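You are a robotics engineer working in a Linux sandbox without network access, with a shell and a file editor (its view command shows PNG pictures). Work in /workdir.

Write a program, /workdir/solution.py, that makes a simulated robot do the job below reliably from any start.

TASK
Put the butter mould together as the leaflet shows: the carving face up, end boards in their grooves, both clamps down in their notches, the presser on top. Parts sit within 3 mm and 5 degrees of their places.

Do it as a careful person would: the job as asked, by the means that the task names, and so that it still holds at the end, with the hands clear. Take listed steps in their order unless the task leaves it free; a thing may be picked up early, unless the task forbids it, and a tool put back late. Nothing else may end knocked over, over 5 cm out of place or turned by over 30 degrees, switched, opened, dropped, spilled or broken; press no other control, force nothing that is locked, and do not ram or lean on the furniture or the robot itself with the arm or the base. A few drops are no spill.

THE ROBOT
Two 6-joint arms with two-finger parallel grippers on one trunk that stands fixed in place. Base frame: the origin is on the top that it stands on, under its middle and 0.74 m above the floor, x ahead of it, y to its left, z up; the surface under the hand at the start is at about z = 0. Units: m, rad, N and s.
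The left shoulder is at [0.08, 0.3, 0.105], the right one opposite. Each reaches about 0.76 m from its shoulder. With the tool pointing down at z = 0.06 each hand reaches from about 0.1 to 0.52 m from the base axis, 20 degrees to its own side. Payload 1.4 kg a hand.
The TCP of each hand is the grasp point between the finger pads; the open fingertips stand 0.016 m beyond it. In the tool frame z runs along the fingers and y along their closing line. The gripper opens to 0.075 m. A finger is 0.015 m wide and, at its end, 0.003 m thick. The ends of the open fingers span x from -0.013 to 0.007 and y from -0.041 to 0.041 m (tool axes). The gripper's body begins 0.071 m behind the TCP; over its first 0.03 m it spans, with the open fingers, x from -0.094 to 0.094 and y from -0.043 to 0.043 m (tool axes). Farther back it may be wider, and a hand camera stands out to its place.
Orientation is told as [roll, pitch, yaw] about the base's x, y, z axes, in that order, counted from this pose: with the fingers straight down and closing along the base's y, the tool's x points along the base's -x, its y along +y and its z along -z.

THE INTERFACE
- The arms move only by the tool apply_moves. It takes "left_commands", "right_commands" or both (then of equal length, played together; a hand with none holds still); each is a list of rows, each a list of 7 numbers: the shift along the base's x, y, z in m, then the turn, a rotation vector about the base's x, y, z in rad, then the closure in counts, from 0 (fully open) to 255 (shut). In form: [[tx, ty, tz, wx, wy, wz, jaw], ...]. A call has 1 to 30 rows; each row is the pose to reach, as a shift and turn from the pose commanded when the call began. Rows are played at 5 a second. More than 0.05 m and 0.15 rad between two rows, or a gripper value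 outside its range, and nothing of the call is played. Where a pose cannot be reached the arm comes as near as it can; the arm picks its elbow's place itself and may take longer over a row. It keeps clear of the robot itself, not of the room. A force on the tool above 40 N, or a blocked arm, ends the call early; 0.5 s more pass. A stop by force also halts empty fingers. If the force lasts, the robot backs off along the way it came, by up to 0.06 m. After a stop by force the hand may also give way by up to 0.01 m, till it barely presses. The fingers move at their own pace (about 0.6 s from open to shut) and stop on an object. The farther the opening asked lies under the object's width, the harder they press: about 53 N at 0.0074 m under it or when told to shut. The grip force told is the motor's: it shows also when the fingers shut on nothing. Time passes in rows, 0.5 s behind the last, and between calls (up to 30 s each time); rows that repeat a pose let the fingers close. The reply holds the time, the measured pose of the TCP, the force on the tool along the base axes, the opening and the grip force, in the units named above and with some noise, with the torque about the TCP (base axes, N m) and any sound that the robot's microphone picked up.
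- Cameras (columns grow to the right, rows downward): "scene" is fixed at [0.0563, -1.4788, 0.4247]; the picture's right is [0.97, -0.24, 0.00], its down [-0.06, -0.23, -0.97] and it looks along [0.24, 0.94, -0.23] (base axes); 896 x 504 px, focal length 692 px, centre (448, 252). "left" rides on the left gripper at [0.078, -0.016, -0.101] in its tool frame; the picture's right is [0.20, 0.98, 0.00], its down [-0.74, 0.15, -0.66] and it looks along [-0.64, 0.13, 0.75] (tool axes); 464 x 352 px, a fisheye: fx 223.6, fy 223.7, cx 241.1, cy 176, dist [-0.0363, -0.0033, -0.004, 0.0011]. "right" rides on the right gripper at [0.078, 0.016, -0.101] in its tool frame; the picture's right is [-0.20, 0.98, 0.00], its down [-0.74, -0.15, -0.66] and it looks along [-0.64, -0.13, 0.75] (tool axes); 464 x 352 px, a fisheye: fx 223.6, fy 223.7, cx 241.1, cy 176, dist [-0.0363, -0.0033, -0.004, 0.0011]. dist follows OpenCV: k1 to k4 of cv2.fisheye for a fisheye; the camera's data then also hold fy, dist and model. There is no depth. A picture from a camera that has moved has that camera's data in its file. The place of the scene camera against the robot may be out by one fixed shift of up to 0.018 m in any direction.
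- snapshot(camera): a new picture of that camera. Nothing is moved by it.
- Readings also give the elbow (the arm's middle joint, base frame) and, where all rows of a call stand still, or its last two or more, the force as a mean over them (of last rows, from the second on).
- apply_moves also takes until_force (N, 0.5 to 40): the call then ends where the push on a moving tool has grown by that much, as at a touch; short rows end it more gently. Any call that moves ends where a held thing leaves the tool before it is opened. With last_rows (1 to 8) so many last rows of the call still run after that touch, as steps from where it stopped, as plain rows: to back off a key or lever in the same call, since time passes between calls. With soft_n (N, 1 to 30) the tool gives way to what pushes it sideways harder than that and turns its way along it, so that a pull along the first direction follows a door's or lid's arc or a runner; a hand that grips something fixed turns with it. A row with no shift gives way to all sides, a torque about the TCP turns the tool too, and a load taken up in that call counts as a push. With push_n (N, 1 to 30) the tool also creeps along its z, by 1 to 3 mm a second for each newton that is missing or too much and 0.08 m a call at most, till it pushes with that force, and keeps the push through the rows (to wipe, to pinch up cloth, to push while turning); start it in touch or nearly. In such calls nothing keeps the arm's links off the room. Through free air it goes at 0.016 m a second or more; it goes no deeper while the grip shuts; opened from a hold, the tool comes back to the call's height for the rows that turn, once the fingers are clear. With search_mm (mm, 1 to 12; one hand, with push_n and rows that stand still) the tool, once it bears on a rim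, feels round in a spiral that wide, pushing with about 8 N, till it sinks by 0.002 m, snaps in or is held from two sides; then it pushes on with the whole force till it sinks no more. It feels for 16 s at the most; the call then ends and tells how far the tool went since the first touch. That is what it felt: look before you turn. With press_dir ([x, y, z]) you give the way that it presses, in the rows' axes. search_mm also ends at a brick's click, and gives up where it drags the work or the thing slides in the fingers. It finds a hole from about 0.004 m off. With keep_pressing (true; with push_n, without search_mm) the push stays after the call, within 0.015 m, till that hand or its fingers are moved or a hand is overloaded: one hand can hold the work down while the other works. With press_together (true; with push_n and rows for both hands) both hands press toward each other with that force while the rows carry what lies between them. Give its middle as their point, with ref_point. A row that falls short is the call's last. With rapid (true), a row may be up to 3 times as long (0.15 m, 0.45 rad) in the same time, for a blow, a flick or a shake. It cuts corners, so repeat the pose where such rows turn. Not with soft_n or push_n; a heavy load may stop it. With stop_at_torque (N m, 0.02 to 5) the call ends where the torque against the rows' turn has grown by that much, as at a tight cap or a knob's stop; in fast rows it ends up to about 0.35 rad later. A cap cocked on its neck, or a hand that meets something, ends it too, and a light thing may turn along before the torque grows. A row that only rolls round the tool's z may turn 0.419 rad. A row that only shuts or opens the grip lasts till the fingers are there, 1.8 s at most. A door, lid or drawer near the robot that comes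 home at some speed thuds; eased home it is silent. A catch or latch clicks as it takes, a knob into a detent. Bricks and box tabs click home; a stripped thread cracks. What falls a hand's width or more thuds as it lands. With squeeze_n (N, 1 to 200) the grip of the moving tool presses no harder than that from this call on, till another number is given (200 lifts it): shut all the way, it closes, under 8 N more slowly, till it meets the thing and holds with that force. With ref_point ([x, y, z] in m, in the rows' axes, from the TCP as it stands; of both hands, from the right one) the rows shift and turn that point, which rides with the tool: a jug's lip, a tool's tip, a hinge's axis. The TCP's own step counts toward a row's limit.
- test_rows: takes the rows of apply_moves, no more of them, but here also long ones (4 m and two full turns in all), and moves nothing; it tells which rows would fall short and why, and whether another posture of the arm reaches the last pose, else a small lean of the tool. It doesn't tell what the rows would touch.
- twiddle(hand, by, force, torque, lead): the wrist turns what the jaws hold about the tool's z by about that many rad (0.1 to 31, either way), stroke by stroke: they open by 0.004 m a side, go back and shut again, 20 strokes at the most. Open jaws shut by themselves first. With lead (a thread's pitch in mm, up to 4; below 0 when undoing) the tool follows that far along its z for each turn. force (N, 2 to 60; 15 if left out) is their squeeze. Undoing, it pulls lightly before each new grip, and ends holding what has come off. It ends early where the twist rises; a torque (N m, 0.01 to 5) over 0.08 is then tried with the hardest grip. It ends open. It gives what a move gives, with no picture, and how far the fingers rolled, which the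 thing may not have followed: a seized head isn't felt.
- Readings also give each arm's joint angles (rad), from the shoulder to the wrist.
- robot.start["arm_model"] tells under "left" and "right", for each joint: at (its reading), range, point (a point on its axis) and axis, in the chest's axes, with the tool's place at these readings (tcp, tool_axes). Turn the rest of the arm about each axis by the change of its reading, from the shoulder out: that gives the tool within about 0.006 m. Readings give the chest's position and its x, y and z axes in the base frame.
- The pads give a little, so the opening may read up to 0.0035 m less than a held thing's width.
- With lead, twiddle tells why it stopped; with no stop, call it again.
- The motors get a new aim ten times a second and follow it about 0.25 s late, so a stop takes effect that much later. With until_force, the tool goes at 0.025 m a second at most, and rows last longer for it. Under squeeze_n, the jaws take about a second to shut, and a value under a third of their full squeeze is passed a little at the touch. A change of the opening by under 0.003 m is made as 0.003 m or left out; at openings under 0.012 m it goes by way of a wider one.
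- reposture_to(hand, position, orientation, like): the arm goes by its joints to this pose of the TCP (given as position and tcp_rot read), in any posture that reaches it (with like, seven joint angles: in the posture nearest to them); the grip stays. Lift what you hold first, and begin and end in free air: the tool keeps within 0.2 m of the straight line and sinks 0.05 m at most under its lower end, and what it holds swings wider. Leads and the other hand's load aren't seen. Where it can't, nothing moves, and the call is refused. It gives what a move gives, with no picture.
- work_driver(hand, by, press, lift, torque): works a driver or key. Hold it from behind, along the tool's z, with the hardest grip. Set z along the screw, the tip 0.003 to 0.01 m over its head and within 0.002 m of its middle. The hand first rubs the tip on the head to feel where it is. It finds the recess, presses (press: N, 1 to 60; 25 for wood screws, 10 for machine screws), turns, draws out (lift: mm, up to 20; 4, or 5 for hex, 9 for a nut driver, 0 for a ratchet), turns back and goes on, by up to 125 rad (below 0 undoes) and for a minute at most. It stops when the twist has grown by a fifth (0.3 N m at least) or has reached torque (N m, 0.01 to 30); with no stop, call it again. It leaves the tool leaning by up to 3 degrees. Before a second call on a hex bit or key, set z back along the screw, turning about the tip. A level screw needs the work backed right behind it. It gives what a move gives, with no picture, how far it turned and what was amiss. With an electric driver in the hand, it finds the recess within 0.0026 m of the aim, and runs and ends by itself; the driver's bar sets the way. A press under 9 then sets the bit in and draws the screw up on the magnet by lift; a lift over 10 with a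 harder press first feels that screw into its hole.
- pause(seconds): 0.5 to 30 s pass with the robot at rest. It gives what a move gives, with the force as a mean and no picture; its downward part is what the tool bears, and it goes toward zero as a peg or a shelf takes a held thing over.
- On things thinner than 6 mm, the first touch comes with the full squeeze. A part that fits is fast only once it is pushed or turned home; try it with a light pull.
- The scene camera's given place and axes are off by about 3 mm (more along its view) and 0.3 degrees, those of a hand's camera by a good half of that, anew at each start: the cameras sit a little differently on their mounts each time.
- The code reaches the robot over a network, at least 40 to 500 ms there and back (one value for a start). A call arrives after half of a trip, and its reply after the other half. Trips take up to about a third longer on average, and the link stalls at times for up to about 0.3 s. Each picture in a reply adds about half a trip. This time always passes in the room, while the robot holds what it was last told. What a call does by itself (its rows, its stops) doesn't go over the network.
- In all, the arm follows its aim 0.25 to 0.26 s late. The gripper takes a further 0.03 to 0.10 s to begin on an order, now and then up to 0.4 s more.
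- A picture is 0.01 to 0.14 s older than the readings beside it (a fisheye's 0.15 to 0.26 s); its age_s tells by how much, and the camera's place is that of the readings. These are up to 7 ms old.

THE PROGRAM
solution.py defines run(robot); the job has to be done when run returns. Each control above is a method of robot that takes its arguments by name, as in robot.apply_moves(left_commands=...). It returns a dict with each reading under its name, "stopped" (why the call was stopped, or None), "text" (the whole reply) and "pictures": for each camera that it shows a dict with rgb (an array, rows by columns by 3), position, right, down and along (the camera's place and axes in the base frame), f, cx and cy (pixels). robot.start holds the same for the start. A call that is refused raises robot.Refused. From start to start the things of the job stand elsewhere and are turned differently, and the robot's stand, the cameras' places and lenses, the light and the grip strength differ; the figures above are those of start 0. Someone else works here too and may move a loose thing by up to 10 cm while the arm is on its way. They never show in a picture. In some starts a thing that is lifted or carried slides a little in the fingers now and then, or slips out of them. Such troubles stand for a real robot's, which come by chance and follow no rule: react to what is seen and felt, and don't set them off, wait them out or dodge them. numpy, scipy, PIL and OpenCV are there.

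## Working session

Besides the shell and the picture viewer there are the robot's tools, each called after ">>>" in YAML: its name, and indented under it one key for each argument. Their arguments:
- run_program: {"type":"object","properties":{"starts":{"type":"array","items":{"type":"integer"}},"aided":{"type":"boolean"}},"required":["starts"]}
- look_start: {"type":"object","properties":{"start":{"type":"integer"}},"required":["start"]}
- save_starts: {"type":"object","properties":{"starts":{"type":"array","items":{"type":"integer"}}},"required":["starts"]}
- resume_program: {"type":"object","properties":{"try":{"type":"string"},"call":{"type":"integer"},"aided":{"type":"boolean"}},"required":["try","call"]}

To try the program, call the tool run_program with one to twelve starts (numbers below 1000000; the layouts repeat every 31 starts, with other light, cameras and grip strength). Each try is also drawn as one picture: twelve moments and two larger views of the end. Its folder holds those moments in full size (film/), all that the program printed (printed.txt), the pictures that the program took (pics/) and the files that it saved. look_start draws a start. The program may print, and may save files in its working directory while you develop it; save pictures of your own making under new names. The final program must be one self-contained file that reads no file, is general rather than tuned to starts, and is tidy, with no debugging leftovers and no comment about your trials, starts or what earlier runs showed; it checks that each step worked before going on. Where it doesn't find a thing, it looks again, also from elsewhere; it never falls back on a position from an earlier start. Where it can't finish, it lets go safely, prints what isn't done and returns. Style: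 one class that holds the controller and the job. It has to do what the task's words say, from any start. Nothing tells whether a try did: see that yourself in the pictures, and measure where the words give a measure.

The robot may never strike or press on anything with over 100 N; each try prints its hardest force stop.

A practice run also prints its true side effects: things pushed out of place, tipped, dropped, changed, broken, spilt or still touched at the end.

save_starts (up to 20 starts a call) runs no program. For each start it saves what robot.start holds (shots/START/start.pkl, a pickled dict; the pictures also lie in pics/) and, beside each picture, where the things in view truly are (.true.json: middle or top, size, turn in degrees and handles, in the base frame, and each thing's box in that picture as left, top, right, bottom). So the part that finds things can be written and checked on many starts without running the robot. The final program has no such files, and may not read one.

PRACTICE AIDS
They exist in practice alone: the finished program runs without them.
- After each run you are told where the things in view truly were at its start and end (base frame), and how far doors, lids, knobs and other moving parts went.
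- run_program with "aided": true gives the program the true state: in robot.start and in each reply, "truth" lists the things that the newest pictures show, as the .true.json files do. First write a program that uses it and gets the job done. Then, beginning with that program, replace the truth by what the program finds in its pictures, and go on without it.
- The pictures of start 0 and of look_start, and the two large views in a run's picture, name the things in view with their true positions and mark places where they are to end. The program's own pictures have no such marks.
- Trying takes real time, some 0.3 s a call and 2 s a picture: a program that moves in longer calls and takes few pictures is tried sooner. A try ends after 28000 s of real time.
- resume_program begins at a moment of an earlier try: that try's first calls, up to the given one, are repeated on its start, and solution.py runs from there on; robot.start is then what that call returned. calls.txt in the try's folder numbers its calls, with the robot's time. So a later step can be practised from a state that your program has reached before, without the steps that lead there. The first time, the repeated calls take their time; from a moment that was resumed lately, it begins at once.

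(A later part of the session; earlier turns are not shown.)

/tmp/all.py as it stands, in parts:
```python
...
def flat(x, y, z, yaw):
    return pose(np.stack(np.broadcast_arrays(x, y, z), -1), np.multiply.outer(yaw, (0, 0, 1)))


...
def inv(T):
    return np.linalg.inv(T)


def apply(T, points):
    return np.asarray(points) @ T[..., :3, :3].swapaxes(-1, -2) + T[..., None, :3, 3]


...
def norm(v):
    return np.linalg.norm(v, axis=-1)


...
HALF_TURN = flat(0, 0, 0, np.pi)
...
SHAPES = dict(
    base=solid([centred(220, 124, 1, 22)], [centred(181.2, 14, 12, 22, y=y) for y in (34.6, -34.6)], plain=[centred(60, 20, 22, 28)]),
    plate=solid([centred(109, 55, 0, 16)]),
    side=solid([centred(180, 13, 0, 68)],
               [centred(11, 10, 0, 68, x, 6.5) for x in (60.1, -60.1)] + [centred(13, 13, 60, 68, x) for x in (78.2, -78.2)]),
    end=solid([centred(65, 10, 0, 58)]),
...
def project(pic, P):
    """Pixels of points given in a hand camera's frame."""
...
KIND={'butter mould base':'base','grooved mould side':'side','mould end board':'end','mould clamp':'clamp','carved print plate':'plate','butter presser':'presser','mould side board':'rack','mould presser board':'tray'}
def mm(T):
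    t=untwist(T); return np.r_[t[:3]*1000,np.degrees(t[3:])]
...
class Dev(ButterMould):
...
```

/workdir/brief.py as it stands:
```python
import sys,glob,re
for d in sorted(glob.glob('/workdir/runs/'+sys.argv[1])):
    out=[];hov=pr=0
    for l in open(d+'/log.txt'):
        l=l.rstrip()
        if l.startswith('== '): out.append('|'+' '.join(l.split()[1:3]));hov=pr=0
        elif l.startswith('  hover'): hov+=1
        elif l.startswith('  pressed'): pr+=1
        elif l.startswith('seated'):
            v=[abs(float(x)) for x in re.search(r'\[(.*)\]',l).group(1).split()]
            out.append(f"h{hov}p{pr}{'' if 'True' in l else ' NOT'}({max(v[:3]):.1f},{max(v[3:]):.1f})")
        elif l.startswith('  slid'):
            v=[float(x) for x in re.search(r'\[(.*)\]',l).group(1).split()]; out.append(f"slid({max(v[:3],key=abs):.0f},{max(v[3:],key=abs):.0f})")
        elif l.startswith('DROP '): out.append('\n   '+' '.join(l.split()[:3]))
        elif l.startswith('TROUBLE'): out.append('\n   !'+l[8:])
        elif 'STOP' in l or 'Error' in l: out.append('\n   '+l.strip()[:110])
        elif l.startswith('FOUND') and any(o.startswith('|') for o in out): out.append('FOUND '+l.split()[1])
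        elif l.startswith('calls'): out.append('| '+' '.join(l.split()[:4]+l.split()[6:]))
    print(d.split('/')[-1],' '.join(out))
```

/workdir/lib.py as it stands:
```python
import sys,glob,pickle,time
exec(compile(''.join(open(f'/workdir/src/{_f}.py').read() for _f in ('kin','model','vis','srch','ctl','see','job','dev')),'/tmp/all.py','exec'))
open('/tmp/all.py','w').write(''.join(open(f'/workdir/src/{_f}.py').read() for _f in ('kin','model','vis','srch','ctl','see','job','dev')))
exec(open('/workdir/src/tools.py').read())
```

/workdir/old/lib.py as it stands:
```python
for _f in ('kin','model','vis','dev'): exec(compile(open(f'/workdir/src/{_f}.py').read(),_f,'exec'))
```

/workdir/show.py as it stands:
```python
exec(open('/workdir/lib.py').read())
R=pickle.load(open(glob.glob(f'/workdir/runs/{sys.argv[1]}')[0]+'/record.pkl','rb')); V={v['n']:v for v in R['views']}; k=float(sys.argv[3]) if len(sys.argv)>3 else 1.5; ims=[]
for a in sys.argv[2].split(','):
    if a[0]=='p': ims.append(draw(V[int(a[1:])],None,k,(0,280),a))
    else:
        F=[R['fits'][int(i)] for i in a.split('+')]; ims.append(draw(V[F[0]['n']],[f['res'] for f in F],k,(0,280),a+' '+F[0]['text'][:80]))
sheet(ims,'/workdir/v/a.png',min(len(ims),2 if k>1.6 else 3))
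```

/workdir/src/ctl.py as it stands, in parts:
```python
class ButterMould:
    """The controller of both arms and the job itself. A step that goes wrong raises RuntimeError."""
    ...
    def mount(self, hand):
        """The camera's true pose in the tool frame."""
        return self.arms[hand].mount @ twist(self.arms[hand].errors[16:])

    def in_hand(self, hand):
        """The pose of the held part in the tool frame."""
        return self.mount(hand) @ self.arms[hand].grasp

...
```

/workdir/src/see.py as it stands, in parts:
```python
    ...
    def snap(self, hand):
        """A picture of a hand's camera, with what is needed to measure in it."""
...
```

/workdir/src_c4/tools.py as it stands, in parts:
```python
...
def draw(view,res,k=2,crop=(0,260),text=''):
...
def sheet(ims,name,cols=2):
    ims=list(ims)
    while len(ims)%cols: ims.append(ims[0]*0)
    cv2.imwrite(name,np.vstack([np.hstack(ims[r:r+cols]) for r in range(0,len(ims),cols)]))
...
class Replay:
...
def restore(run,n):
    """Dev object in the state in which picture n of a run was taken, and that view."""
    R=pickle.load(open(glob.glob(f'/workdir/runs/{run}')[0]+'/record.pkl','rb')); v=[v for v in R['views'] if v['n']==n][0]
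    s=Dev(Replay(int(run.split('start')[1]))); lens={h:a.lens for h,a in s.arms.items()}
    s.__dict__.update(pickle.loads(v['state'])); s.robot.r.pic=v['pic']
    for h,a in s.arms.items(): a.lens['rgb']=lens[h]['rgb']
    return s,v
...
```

```bash
cd /workdir && python3 brief.py '017_*' | cut -c1-420; for r in 82 86 88 89; do echo "--- $r"; grep -B7 -A3 TROUBLE runs/017_start$r/log.txt | cut -c1-170; done
```

```text
017_start76 |base left |plate right slid(2,-2) h1p1(0.6,0.1) |side left h1p1(0.4,0.2) |side left h1p1(0.4,0.2) |end left slid(3,-3) h1p1(0.2,0.2) |end left h1p1(0.2,0.4) |clamp right slid(-3,1) h2p1(0.4,0.5) |clamp right h2p1(0.4,0.3) |presser right slid(-1,0) h1p1(0.4,0.2) | calls 248 pics 69 cpu 55
017_start82 |base left |plate right h1p1(0.1,0.3) |side left h1p1(0.4,0.5) |side left slid(-5,-0) h1p1(0.9,0.2) |end left h1p1(0.3,0.2) |end left slid(-7,-0) h1p1(0.4,0.4) |clamp right h2p1(0.7,0.4) |clamp left h2p1(0.2,0.2) |presser right 
   !the presser is not where it was @ 232 FOUND presser |presser right slid(-2,-1) h1p1(0.8,0.1) | calls 263 pics 72 cpu 70
017_start84 |base right |plate right h1p1(0.3,0.3) |side left slid(2,-0) slid(-3,-0) h1p1(0.5,0.5) |side left h1p1(0.2,0.3) |end left h1p1(0.5,0.5) |end left h1p1(0.5,0.5) |clamp right h2p1(0.6,0.3) |clamp right h2p1(0.3,0.7) |presser right slid(-2,3) h1p1(1.4,0.5) | calls 235 pics 67 cpu 52
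017_start85 |base left |plate right slid(-4,8) h1p1(0.4,0.5) |side left slid(-2,-1) slid(-4,-0) h3p1(0.1,0.3) |side left slid(-1,0) h1p1(0.5,0.2) |end left slid(-3,1) h1p1(0.2,0.4) |end left h2p1(0.3,0.5) |clamp right h2p1(0.8,0.4) |clamp right h2p1(0.5,0.3) |presser right h1p1(1.2,0.7) | calls 257 pics 70 cpu 54
017_start86 |base left |plate right h1p1(0.5,0.3) |side left slid(-2,1) h3p1(0.3,0.2) |side left h1p1(0.5,0.1) |end left h1p1(0.2,0.1) |end left h1p1(0.5,0.1) |clamp right 
   !the clamp is not where it was @ 188 FOUND clamp |clamp right h2p1(0.4,0.6) |presser right h1p1(1.2,0.2) | calls 259 pics 74 cpu 60
017_start87 |base left |plate right h1p1(0.7,0.7) |side left h1p1(0.4,0.2) |side left h1p1(0.2,0.3) |end left h1p1(0.5,0.5) |end left h2p1(0.9,0.1) |clamp right h2p1(0.2,0.2) |clamp right h3p1(0.7,0.2) |presser right h1p1(1.3,0.2) | calls 256 pics 69 cpu 52
017_start88 |base left |plate right h1p1(0.2,0.5) |side left slid(0,0) h1p1(0.5,0.8) |side left slid(1,-1) h1p1(1.1,0.4) |end left h1p1(0.4,0.1) |end left slid(-6,1) 
   !the base is not where it was @ 164 FOUND base h2p5(1.6,0.5) |clamp right h2p1(0.4,0.5) |clamp left h2p1(0.7,0.2) |presser right slid(-17,-6) h1p1(1.3,0.7) | calls 280 pics 78 cpu 74
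017_start89 |base left |plate right h1p1(0.3,0.1) |side left h1p1(0.3,0.3) |side left h1p1(0.5,0.3) |end left h1p1(0.6,0.4) |end left h1p1(0.3,0.5) |clamp right slid(3,-1) h3p1(0.3,0.3) |clamp right h2p1(0.4,0.2) |presser right 
   !the presser is not where it was @ 228 FOUND presser |presser right h1p1(0.8,0.1) | calls 258 pics 71 cpu 57
017_start90 |base left |plate right slid(2,-0) h1p1(0.6,0.1) |side left h1p1(0.1,0.3) |side left slid(-2,-1) h1p1(0.4,0.3) |end left h1p1(0.4,0.2) |end left h1p1(0.2,0.4) |clamp right h2p1(1.6,0.3) |clamp right h2p1(0.6,0.2) |presser right h1p1(1.3,0.4) | calls 233 pics 67 cpu 53
017_start91 |base left |plate left h1p1(0.1,0.2) |side left slid(-6,-2) h1p1(0.6,0.5) |side left h1p1(0.3,0.4) |end left h1p1(0.6,0.6) |end left slid(-6,1) h2p1(0.4,0.2) |clamp right slid(-5,1) h2p1(0.2,0.3) |clamp left h2p1(0.4,0.2) |presser right h1p1(1.2,0.1) | calls 251 pics 69 cpu 59
--- 82
  fit 302 pic 62 call 230 right tray:1.00/26 s 24.0 d [-1.47  1.22 -0.23  0.   -0.33  0.11]
  fit 303 pic 62 call 230 right presser:0.95/50 s 44.0 d [ 0.05 -0.69 -0.51  0.04  0.07 -0.03]
  fit 304 pic 62 call 230 right presser:0.96/49 s 44.1 d [-0.09 -1.02 -1.03 -0.23  0.4  -0.1 ]
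   truth presser [ 395. -166.   38.] yaw -90.0 tilt 0
  fit 305 pic 63 call 232 right tray:1.00/22 s 20.5 d [-0.53 -0.02  0.64  0.03  0.04 -0.01]
  fit 306 pic 63 call 232 right presser:0.13/58 s -25.1 d [ 0.01 -0.23  0.01  0.11  0.06  0.05]
  fit 307 pic 63 call 232 right presser:0.28/46 s -11.1 d [ 1.44 -3.65  6.35 -4.16 -0.12 -0.26]
TROUBLE the presser is not where it was @ 232
  fit 308 pic 64 call 234 right tray:1.00/48 s 43.4 d [ 0.06  0.29 -0.27  0.32 -0.19 -0.14]
  presser? match 1.00 cover 22 score 22 colour 1.00 room -1 @ 234
FOUND presser [ 393.9  -174.06    8.03   -1.91   -0.97   88.39] @ 234
--- 86
  fit 190 pic 52 call 185 right clamp:0.70/28 s 5.4 d [-0.3  -0.69 -0.11 -0.11  0.03 -0.06]
  fit 191 pic 52 call 185 right clamp:0.77/25 s 6.8 d [-2.29 -0.3  -1.33  0.02  0.8   0.15]
  fit 192 pic 52 call 185 right base:0.77/71 side:0.94/43 side:0.87/41 end:1.00/10 end:1.00/13 plate:0.85/13 s 89.3 d [-0.29 -0.03 -0.39  0.02  0.   -0.01]
  pressed @ 185 [-0.35  0.99 -0.88  0.29  0.08 -0.08] w 0.0112 F [1.6, 2.9, 4.5] bias [-0.  -0.   0.1 -0.1  0.   0. ]
  fit 193 pic 53 call 188 right base:0.71/71 side:0.88/49 side:0.91/44 end:0.92/12 end:0.97/12 plate:0.94/14 s 90.0 d [-0.14 -0.42  0.23 -0.1  -0.01  0.07]
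  fit 194 pic 53 call 188 right clamp:0.68/36 s 7.5 d [-0.17 -0.21 -0.23 -0.43 -0.24  0.29]
  fit 195 pic 53 call 188 right clamp:0.67/36 s 7.2 d [-0.57 -0.49 -2.24 -1.13 -0.64  0.26]
TROUBLE the clamp is not where it was @ 188
  fit 196 pic 54 call 190 right tray:1.00/7 clamp:0.00/0 s 6.2 d [-0.59  1.51  0.8   0.1   0.06  0.13]
  fit 197 pic 54 call 190 right base:0.84/28 side:0.79/33 side:0.87/2 end:0.84/16 end:0.78/4 plate:0.87/10 s 40.3 d [-0.03  0.76  0.98 -0.05  0.11  0.2 ]
  clamp? match 1.00 cover 6 score 3 colour -0.01 room 0 @ 190
--- 88
   truth side [229.  36.  46.] yaw 8.0 tilt 4
   truth end [164.  65.  51.] yaw 98.0 tilt 0
   truth plate [223.  73.  30.] yaw 8.0 tilt 0
  fit 251 pic 45 call 164 left end:0.80/16 s 5.7 d [-0.13 -0.04  0.18  0.01  0.05  0.22]
  fit 252 pic 45 call 164 left end:0.86/14 s 4.7 d [ 0.16  0.02  5.29 -0.25 -0.21  0.16]
  fit 253 pic 45 call 164 left base:0.52/5 side:0.87/43 side:0.77/51 end:0.57/10 plate:0.00/0 s 21.7 d [-13.91  -5.35 -13.66  -0.05   4.24  -0.79]
  fit 254 pic 45 call 164 left base:0.18/5 side:0.66/38 side:0.62/66 plate:0.00/0 s 2.2 d [  0.12  -3.17 -14.41   0.03   4.25  -0.81]
TROUBLE the base is not where it was @ 164
   truth base [218.  80.  14.] yaw 12.0 tilt 0
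   truth side [210. 114.  46.] yaw -168.0 tilt 0
   truth end [292. 192. 201.] yaw 68.0 tilt 40
--- 89
  fit 216 pic 61 call 226 right tray:1.00/32 s 30.7 d [ 0.31  0.24 -0.33  0.06  0.04 -0.18]
  fit 217 pic 61 call 226 right presser:0.99/40 s 32.9 d [ 0.21 -1.3   1.53 -0.72  1.48  0.5 ]
  fit 218 pic 61 call 226 right presser:0.99/40 s 37.1 d [ 0.08 -1.39  2.13 -1.32  2.1   0.54]
   truth presser [ 334. -508.   38.] yaw -90.0 tilt 0
  fit 219 pic 62 call 228 right tray:0.86/27 s 20.5 d [ 0.2   0.17  0.45 -0.02 -0.11  0.06]
  fit 220 pic 62 call 228 right presser:0.02/39 s -22.0 d [ 0.04 -0.1   0.1   0.05 -0.03  0.01]
  fit 221 pic 62 call 228 right presser:0.51/38 s 0.6 d [  8.1  -15.32   1.84   1.81  -1.77  -0.1 ]
TROUBLE the presser is not where it was @ 228
  fit 222 pic 63 call 230 right tray:0.91/43 s 32.3 d [ 0.17  0.03  0.13  0.01 -0.03  0.12]
  presser? match 1.00 cover 30 score 28 colour 1.00 room -4 @ 230
FOUND presser [ 328.23 -510.41    7.04    0.43   -3.44   90.14] @ 230
```

```bash
cd /workdir && awk '/== end left/{n++} n>=2' runs/017_start88/log.txt | awk '/== clamp/{exit} 1' | grep -vE "^  fit [0-9]+ pic [0-9]+ call [0-9]+ left end:|^  [a-z]+\? " | cut -c1-175; awk '/== presser/{n++} n>=1' runs/017_start88/log.txt | cut -c1-150 | sed -n 8,30p
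```

```text
== end left cost 0.11 grip [-0.    0.    0.04  0.81 -0.    3.03] 0.034 @ 139
  fit 233 pic 39 call 142 left rack:1.00/25 end:0.96/27 s 44.3 d [-0.23 -0.17 -0.68 -0.05 -0.21  0.03]
  fit 236 pic 40 call 144 left rack:1.00/25 end:0.91/30 s 46.0 d [-0.49 -0.23 -0.02 -0.03  0.   -0.08]
  at grip @ 147 [-2.83 -0.59  0.46 -0.18 -0.16 -0.28] w 0.0339 F [7.3, 2.8, 0.7] bias [ 0.  -0.2 -0.2  0.3  0.1 -0.1]
  gripped @ 148 [-1.4  -0.09  0.18 -0.31  0.03 -0.06] w 0.009 F [-1.4, -0.6, 0.3] bias [ 0.  -0.2 -0.2  0.3  0.1 -0.1]
   truth end [260. 112. 152.] yaw 108.0 tilt 1
  fit 241 pic 41 call 152 left base:0.94/15 side:0.97/50 side:0.95/55 end:0.98/12 plate:0.95/17 s 92.5 d [ 0.87  0.92  0.04 -0.02  0.21 -0.15]
   truth end [259. 110. 122.] yaw 107.0 tilt 1
  slid [-3.22 -0.55 -5.95  0.08  0.68 -0.18] @ 154
  fit 244 pic 42 call 154 left base:0.92/21 side:0.96/51 side:0.93/53 end:0.96/13 plate:1.00/16 s 92.9 d [-0.01 -0.07  0.1   0.02 -0.04  0.04]
   truth end [255. 110. 118.] yaw 107.0 tilt 1
  fit 247 pic 43 call 159 left base:0.88/26 side:0.96/60 side:0.93/57 end:0.98/13 plate:0.99/14 s 101.0 d [-0.26  0.11  0.24  0.01 -0.05 -0.  ]
  hover @ 159 [-0.67  0.6  60.81  0.06 -0.19 -0.39] w 0.009 F [3.0, -1.7, 0.3] bias [-0.   0.  -0.2 -0.1 -0.   0.1]
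  sunk to 0.050 @ 160 [-1.17 -3.32 51.3  -0.27  0.11  0.05] w 0.009 F [1.3, -0.7, 2.9] bias [-0.   0.  -0.2 -0.1 -0.   0.1]
  sunk to -0.004 @ 161 [-33.17 -11.28  45.2   -3.12   9.48  -1.05] w 0.009 F [-6.8, 6.5, 21.1] bias [-0.   0.  -0.2 -0.1 -0.   0.1]
   truth base [208.  84.  14.] yaw 13.0 tilt 0
   truth side [201. 118.  46.] yaw -167.0 tilt 0
   truth end [273.  87. 106.] yaw 106.0 tilt 10
   truth side [217.  48.  46.] yaw 13.0 tilt 5
   truth end [150.  71.  51.] yaw 103.0 tilt 0
   truth plate [208.  84.  30.] yaw 13.0 tilt 0
  fit 250 pic 44 call 162 left base:0.94/7 side:0.99/40 side:0.94/55 end:0.99/13 plate:1.00/3 s 54.0 d [-10.73  -0.17 -12.48  -0.9    3.35  -0.61]
  pressed @ 162 [-20.12  -7.01  49.04  -3.41   9.93   2.99] w 0.009 F [-6.8, 6.5, 21.1] bias [-0.   0.  -0.2 -0.1 -0.   0.1]
  sunk to -0.004 @ 163 [-39.79 -16.13  48.75  -4.24  11.2   -1.2 ] w 0.009 F [-3.7, 5.4, 19.8] bias [-0.   0.  -0.2 -0.1 -0.   0.1]
   truth base [224.  73.  14.] yaw 8.0 tilt 0
   truth side [218. 107.  46.] yaw -172.0 tilt 0
   truth end [287.  71. 105.] yaw 102.0 tilt 12
   truth side [229.  36.  46.] yaw 8.0 tilt 4
   truth end [164.  65.  51.] yaw 98.0 tilt 0
   truth plate [223.  73.  30.] yaw 8.0 tilt 0
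  fit 253 pic 45 call 164 left base:0.52/5 side:0.87/43 side:0.77/51 end:0.57/10 plate:0.00/0 s 21.7 d [-13.91  -5.35 -13.66  -0.05   4.24  -0.79]
  fit 254 pic 45 call 164 left base:0.18/5 side:0.66/38 side:0.62/66 plate:0.00/0 s 2.2 d [  0.12  -3.17 -14.41   0.03   4.25  -0.81]
TROUBLE the base is not where it was @ 164
   truth base [218.  80.  14.] yaw 12.0 tilt 0
   truth side [210. 114.  46.] yaw -168.0 tilt 0
   truth end [292. 192. 201.] yaw 68.0 tilt 40
   truth side [225.  46.  46.] yaw 12.0 tilt 0
   truth end [159.  68.  51.] yaw 102.0 tilt 0
   truth plate [218.  81.  30.] yaw 12.0 tilt 0
  fit 255 pic 46 call 166 left tray:0.96/25 clamp:0.00/0 clamp:0.00/0 s 18.5 d [ 2.86 -0.63  5.22  0.26 -0.42 -0.14]
FOUND base [ 211.95   77.93    0.     -0.     -0.   -168.17] @ 166
   truth end [276. 102. 159.] yaw 102.0 tilt 1
  fit 268 pic 47 call 168 left base:1.00/14 side:0.92/56 side:0.96/53 end:0.99/12 plate:1.00/17 s 93.6 d [ 0.95 -0.53 -0.4   0.06  0.08  0.02]
   truth end [276.  97. 129.] yaw 102.0 tilt 1
  fit 271 pic 48 call 170 left base:1.00/21 side:0.97/62 side:0.97/53 end:1.00/12 plate:1.00/15 s 106.0 d [-0.05 -0.17  0.14 -0.04  0.04 -0.01]
   truth end [274.  96. 117.] yaw 103.0 tilt 1
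  fit 274 pic 49 call 175 left base:0.99/25 side:0.92/60 side:0.92/56 end:1.00/12 plate:1.00/14 s 100.9 d [-0.55 -0.24  0.38  0.   -0.12  0.03]
  hover @ 175 [-0.26  0.87 59.52  0.04  0.04  0.03] w 0.009 F [0.3, -0.1, -0.1] bias [-0.3 -0.2 -0.   0.   0.1 -0.1]
  sunk to 0.050 @ 176 [-0.67 -0.18 50.7  -0.36  0.08 -0.03] w 0.009 F [-0.2, -0.9, 1.0] bias [-0.3 -0.2 -0.   0.   0.1 -0.1]
  sunk to -0.004 @ 177 [-2.62 -2.07 -1.21 -0.44  0.99 -0.33] w 0.009 F [1.6, -4.0, 1.3] bias [-0.3 -0.2 -0.   0.   0.1 -0.1]
   truth end [276.  94.  56.] yaw 102.0 tilt 0
  fit 275 pic 50 call 178 left none
  fit 276 pic 50 call 178 left none
  fit 277 pic 50 call 178 left base:1.00/51 side:0.99/43 side:0.93/24 end:0.92/13 plate:0.00/0 s 79.6 d [-0.91  0.49  1.05  0.12 -0.16  0.2 ]
  pressed @ 178 [-4.35 -0.94 -1.22 -0.55  0.87 -0.92] w 0.009 F [1.6, -4.0, 1.3] bias [-0.3 -0.2 -0.   0.   0.1 -0.1]
  sunk to -0.004 @ 179 [-3.34 -0.86 -2.46 -0.11  0.6  -0.26] w 0.009 F [1.7, -2.7, 0.4] bias [-0.3 -0.2 -0.   0.   0.1 -0.1]
   truth side [210. 117.  46.] yaw -167.0 tilt 4
  fit 278 pic 51 call 180 left none
  fit 279 pic 51 call 180 left none
  fit 280 pic 51 call 180 left base:0.99/50 side:0.98/45 side:0.88/23 end:0.97/12 plate:0.00/0 s 70.2 d [ 0.15  0.42  0.53  0.17 -0.09  0.01]
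  pressed @ 180 [-5.27 -0.85 -2.59 -0.06  0.45 -0.3 ] w 0.009 F [1.7, -2.7, 0.4] bias [-0.3 -0.2 -0.   0.   0.1 -0.1]
  sunk to -0.006 @ 181 [-5.06 -0.38 -3.17 -0.29  1.08 -0.48] w 0.009 F [1.1, -0.9, -1.1] bias [-0.3 -0.2 -0.   0.   0.1 -0.1]
  fit 281 pic 52 call 182 left none
  fit 282 pic 52 call 182 left none
  fit 283 pic 52 call 182 left base:1.00/52 side:0.96/43 side:0.89/22 end:0.85/12 plate:0.00/0 s 69.1 d [ 0.41  0.22  0.24  0.03 -0.    0.05]
  pressed @ 182 [-5.23 -0.88 -3.15 -0.32  1.04 -0.44] w 0.009 F [1.1, -0.9, -1.1] bias [-0.3 -0.2 -0.   0.   0.1 -0.1]
  sunk to -0.008 @ 183 [-4.97 -1.49 -5.22 -0.34  1.06 -0.33] w 0.009 F [-0.6, -1.3, -1.8] bias [-0.3 -0.2 -0.   0.   0.1 -0.1]
   truth end [276.  96.  52.] yaw 103.0 tilt 0
  fit 284 pic 53 call 184 left none
  fit 285 pic 53 call 184 left none
  fit 286 pic 53 call 184 left base:0.99/53 side:0.98/42 side:0.93/21 end:0.80/12 plate:0.00/0 s 67.5 d [ 0.12  0.18  0.49  0.07 -0.26  0.12]
  pressed @ 184 [-5.48 -1.1  -5.32 -0.36  1.01 -0.43] w 0.009 F [-0.6, -1.3, -1.8] bias [-0.3 -0.2 -0.   0.   0.1 -0.1]
  fit 287 pic 54 call 187 left base:1.00/17 side:0.98/52 side:0.93/55 end:0.93/14 plate:0.97/14 s 88.5 d [ 0.18 -0.41 -0.53 -0.24  0.09 -0.07]
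seated end True [ 1.55 -0.24  0.21 -0.03 -0.49  0.07] @ 187
  at grip @ 258 [ 1.41 -1.64  0.08  0.4   0.21 -0.19] w 0.0552 F [0.9, 0.6, -0.5] bias [-0.1 -0.3  0.2  0.   0.1 -0. ]
  gripped @ 259 [ 1.93 -1.41  0.57  0.25  0.2  -0.21] w 0.0269 F [-2.3, -1.3, 0.1] bias [-0.1 -0.3  0.2  0.   0.1 -0. ]
   truth presser [221.  83. 128.] yaw -173.0 tilt 0
  fit 344 pic 73 call 263 right presser:0.41/37 s -6.9 d [-1.27  1.07 -0.19 -0.07  0.11 -4.23]
  fit 345 pic 73 call 263 right presser:0.88/42 s 18.6 d [  2.62   2.11 -17.12   0.19   0.06  -5.54]
  slid [  2.62   2.11 -17.12   0.19   0.06  -5.54] @ 263
  fit 346 pic 73 call 263 right base:0.82/22 side:0.87/7 side:0.67/4 end:1.00/10 end:0.00/0 clamp:0.76/22 clamp:0.86/6 plate:0.00/0 s 33.8 d [-0.78 -0
   truth presser [220.  80. 119.] yaw -168.0 tilt 1
  fit 347 pic 74 call 265 right presser:0.83/42 s 20.0 d [-0.06  0.21 -0.16 -0.11 -0.18 -0.25]
  fit 348 pic 74 call 265 right presser:0.83/42 s 19.9 d [ 0.05  0.32 -0.33  0.04 -0.29 -0.24]
  fit 349 pic 74 call 265 right base:0.93/25 side:0.85/6 side:0.86/7 end:1.00/7 end:0.00/0 clamp:0.92/16 clamp:0.89/10 plate:0.00/0 s 43.7 d [-0.4  -0
  fit 350 pic 75 call 270 right presser:0.86/41 s 20.3 d [ 0.63  0.24  0.26  0.01 -0.74 -0.03]
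  fit 351 pic 75 call 270 right presser:0.81/44 s 20.1 d [ 0.87  0.54 -0.09  0.55 -1.13  0.03]
  fit 352 pic 75 call 270 right base:0.96/25 side:0.74/5 side:0.27/17 end:1.00/7 end:0.00/0 clamp:0.70/27 clamp:0.89/9 plate:0.00/0 s 34.8 d [ 0.49 -0
  fit 353 pic 75 call 270 right base:0.95/36 side:0.75/5 end:0.88/9 end:0.00/0 clamp:0.70/27 clamp:0.90/10 plate:0.00/0 s 45.5 d [ 0.43 -0.19 -0.36  0
  hover @ 270 [-0.18 -0.13 22.5   0.05 -0.4   0.2 ] w 0.0269 F [-0.3, -2.4, -2.9] bias [-0.  -0.5  0.  -0.3  0.   0. ]
  sunk to 0.004 @ 271 [ 1.11 -0.02  1.93 -0.23  0.25  0.02] w 0.0269 F [0.8, 3.8, 1.4] bias [-0.  -0.5  0.  -0.3  0.   0. ]
  sunk to -0.004 @ 272 [ 1.07  0.59  0.53  0.51 -0.42  0.08] w 0.0269 F [3.4, 7.5, 5.2] bias [-0.  -0.5  0.  -0.3  0.   0. ]
   truth presser [219.  82.  98.] yaw -167.0 tilt 0
  fit 354 pic 76 call 273 right presser:0.87/41 s 18.8 d [ 0.5  -0.06  0.23 -0.27 -0.64  0.2 ]
  fit 355 pic 76 call 273 right presser:0.88/42 s 19.8 d [ 0.64  0.08  0.03  0.02 -0.85  0.16]
  fit 356 pic 76 call 273 right base:0.91/27 side:0.73/6 side:0.95/15 end:0.86/7 end:0.00/0 clamp:0.82/29 clamp:0.90/22 plate:0.00/0 s 53.0 d [-0.21 -
  pressed @ 273 [ 1.1   0.36  0.65  0.27 -0.4   0.43] w 0.0269 F [3.4, 7.5, 5.2] bias [-0.  -0.5  0.  -0.3  0.   0. ]
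```

```bash
cd /workdir && cat > t8.py <<'E'
# believed vs true height/pose of the held part, relative to the base, at each picture over the base
exec(open('lib.py').read())
for d in sorted(glob.glob('runs/'+sys.argv[1])):
    run=d.split('/')[-1]; V=pickle.load(open(d+'/record.pkl','rb'))['views']; row=[]; last=None
    S=[pickle.loads(v['state']) for v in V]
    for v,st,nx in zip(V,S,S[1:]):
        a=st['arms'][v['hand']]; b=nx['arms'][v['hand']]
        if a.held is None or b.held is None or not v['truth'] or norm((a.held.T-st['base'].T)[:2,3])>0.12 or not nx['sightings'] or len(nx['sightings'])==len(st['sightings']): continue
        k=a.held.kind; C=nx['sightings'][-1].camera; P=C@b.grasp; c=apply(P,[SHAPES[k].middle if k!='presser' else (0,0,.03)])[0]
        tb=[t for t in v['truth'] if KIND.get(t['name'])=='base']; tp=[t for t in v['truth'] if KIND.get(t['name'])==k]
        if not tb or not tp: continue
        Bt=flat(*tb[0]['centre'][:2],0,np.radians(tb[0]['yaw'])); 
        if (inv(Bt)@nx['base'].T)[0,0]<0: Bt=Bt@HALF_TURN
        e=min((P[:3,:3].T@(c-apply(inv(Bt),[t['centre']])[0]) for t in tp),key=norm)*1000
        if last!=a.held.number: row.append('\n   '+k); last=a.held.number
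        row.append(('S' if not np.allclose(a.anchor,b.anchor) else '')+f"{v['n']}({e[0]:.0f},{e[2]:.0f})")
    print(run,' '.join(row))
E
python3 t8.py '017_*' | cut -c1-150
```

```text
017_start76 
   plate 13(3,0) 14(1,1) 15(1,1) 
   side 20(-0,1) 21(-0,0) 22(-1,0) 
   side 27(1,0) 28(-0,0) 29(0,-1) 
   end S34(0,-0) 35(1,-0) 36(1,-0) 
   end 41(-3,0) 42(-2,-0) 43(-1,-0) 
   clamp 48(0,4) S49(-0,1) 50(1,0) 51(1,0) 
   clamp 56(1,-1) 57(0,-0) 58(1,-1) 59(2,-1) 
   presser S64(0,2) 65(0,2) 66(-0,1)
017_start82 
   plate 13(-1,-0) 14(-0,0) 15(-0,0) 
   side 20(-0,1) 21(0,1) 22(1,0) 
   side S27(0,1) 28(1,1) 29(1,1) 
   end 34(-1,1) 35(0,0) 36(-1,-0) 
   end S41(-3,0) 42(-3,0) 43(-3,1) 
   clamp 48(-1,0) 49(0,0) 50(-0,-0) 51(-0,-0) 
   clamp 56(-0,0) 57(-0,0) 58(-0,0) 59(-0,1) 
   presser S67(1,1) 68(1,1) 69(1,1)
017_start84 
   plate 11(-1,0) 12(-0,-0) 13(0,0) 
   side 18(-0,-0) 19(0,0) S20(0,3) 
   side 25(1,1) 26(1,1) 27(0,2) 
   end 32(-1,-0) 33(-0,0) 34(-0,0) 
   end 39(-2,1) 40(-1,1) 41(-2,-0) 
   clamp 46(-0,-0) 47(1,-0) 48(0,-0) 49(0,0) 
   clamp 54(0,-0) 55(0,-0) 56(1,-1) 57(1,-0) 
   presser S62(1,1) 63(0,1) 64(1,0)
017_start85 
   plate S11(-3,0) 12(-3,0) 13(-4,1) 
   side S18(0,1) 19(1,0) 20(0,3) S21(1,-0) 22(0,0) 
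   side S27(0,1) 28(-1,-0) 29(-0,0) 
   end S34(-1,-0) 35(-1,0) 36(-1,0) 
   end 41(0,0) 42(0,-0) 43(-0,1) 44(-0,0) 
   clamp 49(2,-1) 50(2,-1) 51(2,-0) 52(0,-1) 
   clamp 57(-1,-0) 58(-1,-0) 59(-0,-0) 60(-1,-1) 
   presser 65(0,1) 66(0,0) 67(0,0)
017_start86 
   plate 11(1,2) 12(0,1) 13(1,2) 
   side 18(0,1) 19(0,1) S20(0,-0) 21(-0,0) 22(0,-0) 
   side 27(-0,1) 28(0,0) 29(0,0) 
   end 34(1,-0) 35(1,-1) 36(1,-1) 
   end 41(1,1) 42(1,0) 43(1,1) 
   clamp 48(-1,-1) 49(-0,-1) 50(0,-1) 51(1,-0) 
   clamp 61(-0,0) 62(-0,1) 63(0,-0) 64(0,-1) 
   presser 69(-0,1) 70(-1,1) 71(-0,0)
017_start87 
   plate 11(0,1) 12(1,1) 13(0,1) 
   side 18(1,0) 19(0,0) 20(1,1) 
   side 25(0,1) 26(1,1) 27(1,0) 
   end 32(0,-0) 33(1,-0) 34(1,-1) 
   end 39(-2,-0) 40(-1,-0) 41(-2,-1) 42(-2,-0) 
   clamp 47(-0,-0) 48(-1,-0) 49(-1,-0) 50(0,-1) 
   clamp 55(-1,0) 56(-1,0) 57(-1,0) 58(-0,-0) 59(-0,-0) 
   presser 64(-0,1) 65(1,0) 66(0,1)
017_start88 
   plate 13(-1,1) 14(-0,1) 15(-0,1) 
   side 20(2,0) 21(1,0) 22(1,0) 
   side 27(1,1) 28(1,0) 29(1,0) 
   end 34(-2,1) 35(-2,2) 36(-2,0) 
   end 41(-1,0) S42(-4,-6) 43(-4,-6) 44(-4,-7) 47(-5,-7) 48(-4,-6) 49(-5,-6) 50(-4,-6) 51(-4,-7) 52(-4,-6) 
   clamp 57(-0,-2) 58(-1,0) 59(-1,-1) 60(-1,-0) 
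   clamp 65(-1,-0) 66(-1,-0) 67(-1,0) 68(-2,0) 
   presser S73(-0,1) 74(0,1) 75(-0,0)
017_start89 
   plate 11(-2,0) 12(-1,1) 13(-1,1) 
   side 18(0,-0) 19(0,-0) 20(-0,-0) 
   side 25(-0,1) 26(0,1) 27(-1,1) 
   end 32(-1,0) 33(-1,0) 34(-1,-0) 
   end 39(0,-0) 40(1,-0) 41(1,-0) 
   clamp S46(2,-0) 47(2,-0) 48(1,0) 49(1,-1) 50(1,-1) 
   clamp 55(0,-1) 56(0,-1) 57(1,-1) 58(0,-2) 
   presser 66(-1,1) 67(1,2) 68(-0,1)
017_start90 
   plate S11(-0,0) 12(-0,0) 13(-0,-0) 
   side 18(0,1) 19(-0,1) 20(1,2) 
   side 25(1,1) 26(1,1) S27(1,0) 
   end 32(0,1) 33(1,0) 34(1,0) 
   end 39(1,0) 40(1,-1) 41(1,-1) 
   clamp 46(2,-2) 47(0,-1) 48(1,-1) 49(0,-2) 
   clamp 54(0,0) 55(-0,-0) 56(-1,-0) 57(-0,0) 
   presser 62(-1,0) 63(-1,1) 64(-0,0)
017_start91 
   plate 12(-2,2) 13(-1,0) 14(-0,1) 
   side 19(-1,8) S20(0,1) 21(-0,0) 
   side 26(-0,2) 27(1,1) 28(-0,1) 
   end 33(-3,1) 34(-2,0) 35(-2,0) 
   end 40(0,3) 41(0,6) S42(-0,0) 43(-1,-0) 
   clamp S48(0,-2) 49(0,-1) 50(-1,-1) 51(0,-2) 
   clamp 56(-0,1) 57(0,1) 58(-0,1) 59(-0,1) 
   presser 64(0,0) 65(1,1) 66(0,0)
```

```bash
cd /workdir && grep -E "pic 4[1-3] .* left end:" runs/017_start88/log.txt | cut -c1-130; python3 show.py 017_start88 239,242,243,p42 2
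```

```text
  fit 239 pic 41 call 152 left end:0.83/16 s 7.6 d [-0.1   0.05  0.04  0.08  0.02 -0.1 ]
  fit 240 pic 41 call 152 left end:0.90/18 s 9.5 d [-0.18 -0.12 -1.71  0.2  -0.96 -0.  ]
  fit 242 pic 42 call 154 left end:0.79/17 s 6.5 d [-0.1   0.05  0.02  0.01  0.03  0.08]
  fit 243 pic 42 call 154 left end:0.97/19 s 9.5 d [-3.22 -0.55 -5.95  0.08  0.68 -0.18]
  fit 245 pic 43 call 159 left end:0.93/19 s 8.9 d [-0.54  0.04  0.4   0.03  0.06 -0.22]
  fit 246 pic 43 call 159 left end:0.95/18 s 8.8 d [-0.77  0.03  2.59  0.17  0.11 -0.13]
```

View /workdir/v/a.png

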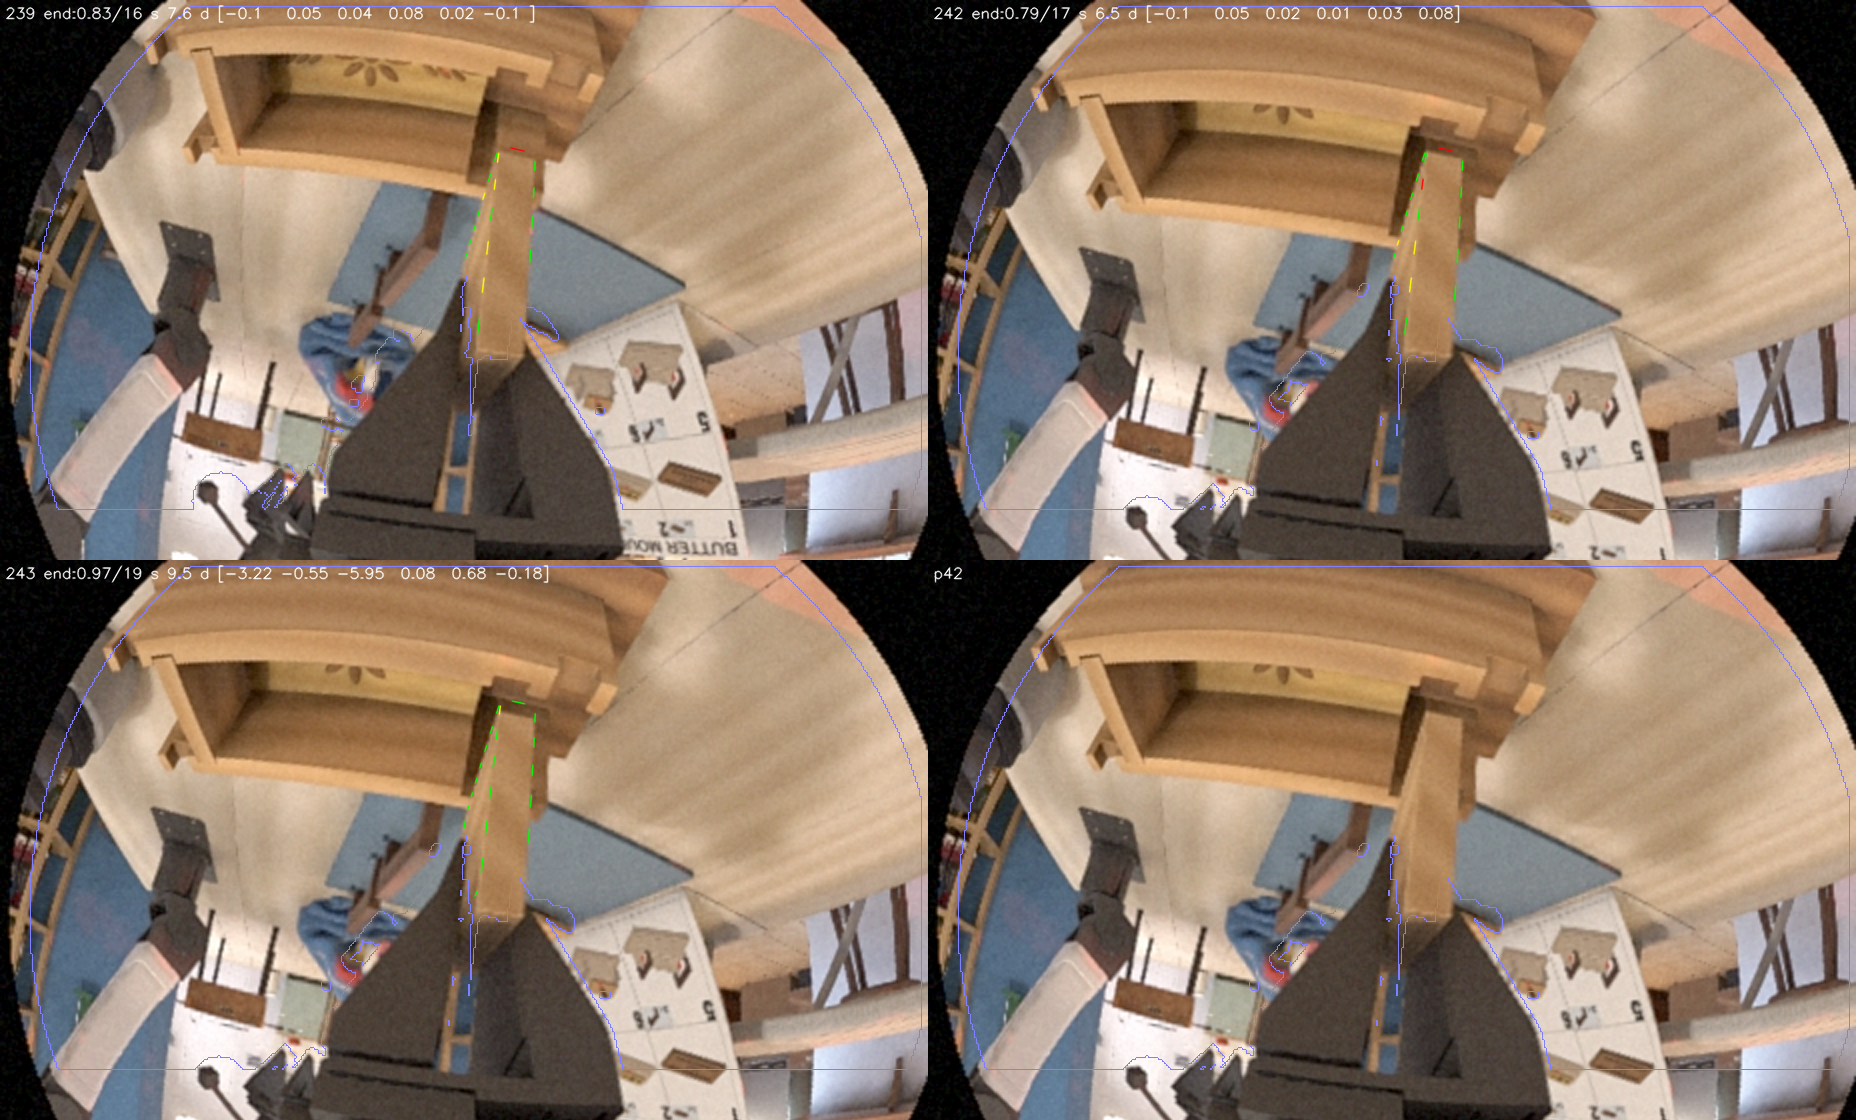

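```bash
cd /workdir && cat > t9.py <<'E'
# replay check_grasp on recorded pictures; errors against the truth
exec(open('lib.py').read())
import os
if len(sys.argv)>3: exec(open(sys.argv[3]).read())
rows=[]
for d in sorted(glob.glob('runs/'+sys.argv[1]))[int(sys.argv[2])::2]:
    run=d.split('/')[-1]; V=pickle.load(open(d+'/record.pkl','rb'))['views']; last=None
    S=[pickle.loads(v['state']) for v in V]; s=Dev(Replay(int(run.split('start')[1]))); lens={h:a.lens for h,a in s.arms.items()}
    for v,st,nx in zip(V,S,S[1:]):
        h=v['hand']; a=st['arms'][h]
        if a.held is None: last=None; continue
        s.__dict__.update(pickle.loads(v['state'])); s.robot.r.pic=v['pic']; b=s.arms[h]
        if last and last[0]==(h,a.held.number): b.grasp,b.anchor=last[1:]
        before=b.anchor; s.check_grasp(s.snap(h)); last=((h,a.held.number),b.grasp,b.anchor)
        if nx['arms'][h].held is None or not v['truth'] or norm((a.held.T-st['base'].T)[:2,3])>0.12 or len(nx['sightings'])==len(st['sightings']): continue
        k=a.held.kind; C=nx['sightings'][-1].camera
        tb=[t for t in v['truth'] if KIND.get(t['name'])=='base']; tp=[t for t in v['truth'] if KIND.get(t['name'])==k]
        if not tb or not tp: continue
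        Bt=flat(*tb[0]['centre'][:2],0,np.radians(tb[0]['yaw']))
        if (inv(Bt)@nx['base'].T)[0,0]<0: Bt=Bt@HALF_TURN
        E=[]
        for g in (nx['arms'][h].grasp,b.grasp):
            P=C@g; c=apply(P,[SHAPES[k].middle if k!='presser' else (0,0,.03)])[0]
            E.append(min((P[:3,:3].T@(c-apply(inv(Bt),[t['centre']])[0]) for t in tp),key=norm)*1000)
        rows.append((run,v['n'],k,*E,not np.allclose(before,b.anchor)))
pickle.dump(rows,open(f'/tmp/g{sys.argv[2]}.pkl','wb'))
E
cat > /tmp/rep.py <<'E'
import pickle,numpy as np
np.set_printoptions(precision=1,suppress=True)
R=pickle.load(open('/tmp/g0.pkl','rb'))+pickle.load(open('/tmp/g1.pkl','rb'))
for k in ('plate','side','end','clamp','presser'):
    o=np.array([r[3] for r in R if r[2]==k]);n=np.array([r[4] for r in R if r[2]==k])
    print(k,len(o),'rms old',np.sqrt((o**2).mean(0)).round(2).tolist(),'new',np.sqrt((n**2).mean(0)).round(2).tolist(),'>3mm old',(np.abs(o).max(1)>3).sum(),'new',(np.abs(n).max(1)>3).sum(),'slides',sum(r[5] for r in R if r[2]==k))
print(' '.join(f"{r[0][1:3]}_{r[0][9:]}:{r[1]}{r[2][0]}({r[4][0]:.0f},{r[4][1]:.0f},{r[4][2]:.0f})" for r in R if np.abs(r[4]).max()>3.3))
E
cat > /tmp/v1.py <<'E'
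def check_grasp(self, view):
    hand, arm = view["hand"], self.arms[view["hand"]]
    skin = apply(self.in_hand(hand), SHAPES[arm.held.kind].skin)
    ahead = skin[skin[:, 0] > 0.012]
    mask = view["mask"]
    if len(ahead):
        front = np.zeros_like(mask)
        cv2.fillConvexPoly(front, cv2.convexHull(np.round(project(view["pic"], apply(inv(self.mount(hand)), ahead))).astype(np.int32)), 1)
        lens = np.zeros_like(mask); cv2.circle(lens, (round(view['pic']["cx"]), round(view['pic']["cy"])), 227, 1, -1); lens[256:]=0; lens[:3]=0
        mask = mask | cv2.dilate(front, np.ones((KK, KK), np.uint8)) & lens
    _cg(self, dict(view, mask=mask))
KK=15
_cg=ButterMould.check_grasp; ButterMould.check_grasp=check_grasp
E
time (python3 t9.py '01[67]_*' 0 /tmp/v1.py & python3 t9.py '01[67]_*' 1 /tmp/v1.py; wait); python3 /tmp/rep.py
```

```text
plate 59 rms old [14.38, 0.58, 0.83] new [14.38, 0.59, 0.83] >3mm old 15 new 15 slides 11
side 129 rms old [0.7, 0.59, 1.43] new [0.64, 0.61, 2.26] >3mm old 6 new 8 slides 18
end 119 rms old [1.72, 0.66, 2.77] new [1.41, 0.59, 1.64] >3mm old 31 new 17 slides 8
clamp 123 rms old [0.97, 0.49, 0.8] new [0.91, 0.5, 0.82] >3mm old 1 new 1 slides 5
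presser 45 rms old [0.47, 0.51, 0.94] new [0.47, 0.51, 0.94] >3mm old 0 new 0 slides 6
16_76:29s(-1,1,10) 16_76:30s(-1,1,11) 16_76:31s(-0,1,15) 16_80:18s(0,1,4) 16_82:10p(39,-0,2) 16_82:11p(35,0,1) 16_82:12p(37,1,-1) 16_82:13p(35,0,1) 16_82:14p(37,1,1) 16_82:15p(37,0,0) 16_82:16p(35,1,0) 16_82:17p(33,1,0) 16_82:18p(25,1,1) 16_82:19p(26,0,1) 16_82:20p(22,0,-0) 16_82:44e(-0,-0,6) 16_82:45e(-0,-0,5) 16_82:46e(0,-0,5) 16_82:47e(0,-1,5) 16_82:48e(-0,-1,5) 16_82:49e(-0,-1,5) 16_82:54e(-3,-2,-1) 16_82:55e(-3,-2,-1) 16_82:56e(-3,-1,-1) 17_76:48c(0,0,4) 16_83:16s(-0,-1,4) 16_83:39e(-2,-0,6) 16_83:40e(-2,0,5) 16_83:41e(-2,0,5) 16_83:42e(-2,1,5) 17_85:13p(-4,-0,1) 17_91:19s(-1,-0,8) 17_91:40e(0,0,4)
real	0m47.103s
user	1m24.414s
sys	0m1.864s
```

```bash
cd /workdir && cat > /tmp/r.py <<'E'
exec(open('/workdir/lib.py').read()); exec(open(sys.argv[2]).read())
ims=[]
for c in sys.argv[1].split(','):
    r,n=c.split(':'); run=f"0{r[:2]}_start{r[3:]}"
    s,v=restore(run,int(n)); view=s.snap(v['hand']); seen=[]
    s.saw=lambda view,bodies,result,what: seen.append((view,bodies,result))
    s.check_grasp(view)
    for vw,b,res in seen: ims.append(draw(vw,res,2.5,(30,230),f"{c} {res['match'][0]:.2f}/{res['cover'][0]:.0f} s {res['score']:.1f} {mm(inv(b[0]['T'])@res['T'][0]).round(1)}")[:,0:1160])
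ims=[np.hstack([i[:, :0], i[:,400:860]]) if 0 else i for i in ims]
out=[]
for i in ims:
    j=i[:,380:850].copy(); j[:24]=i[:24,:470]; out.append(j)
sheet(out,'/workdir/v/a.png',4)
E
python3 /tmp/r.py 16_82:44,16_83:39,17_91:19,17_91:40,16_76:29,17_88:42 /tmp/v1.py
```

```text
(no output)
```

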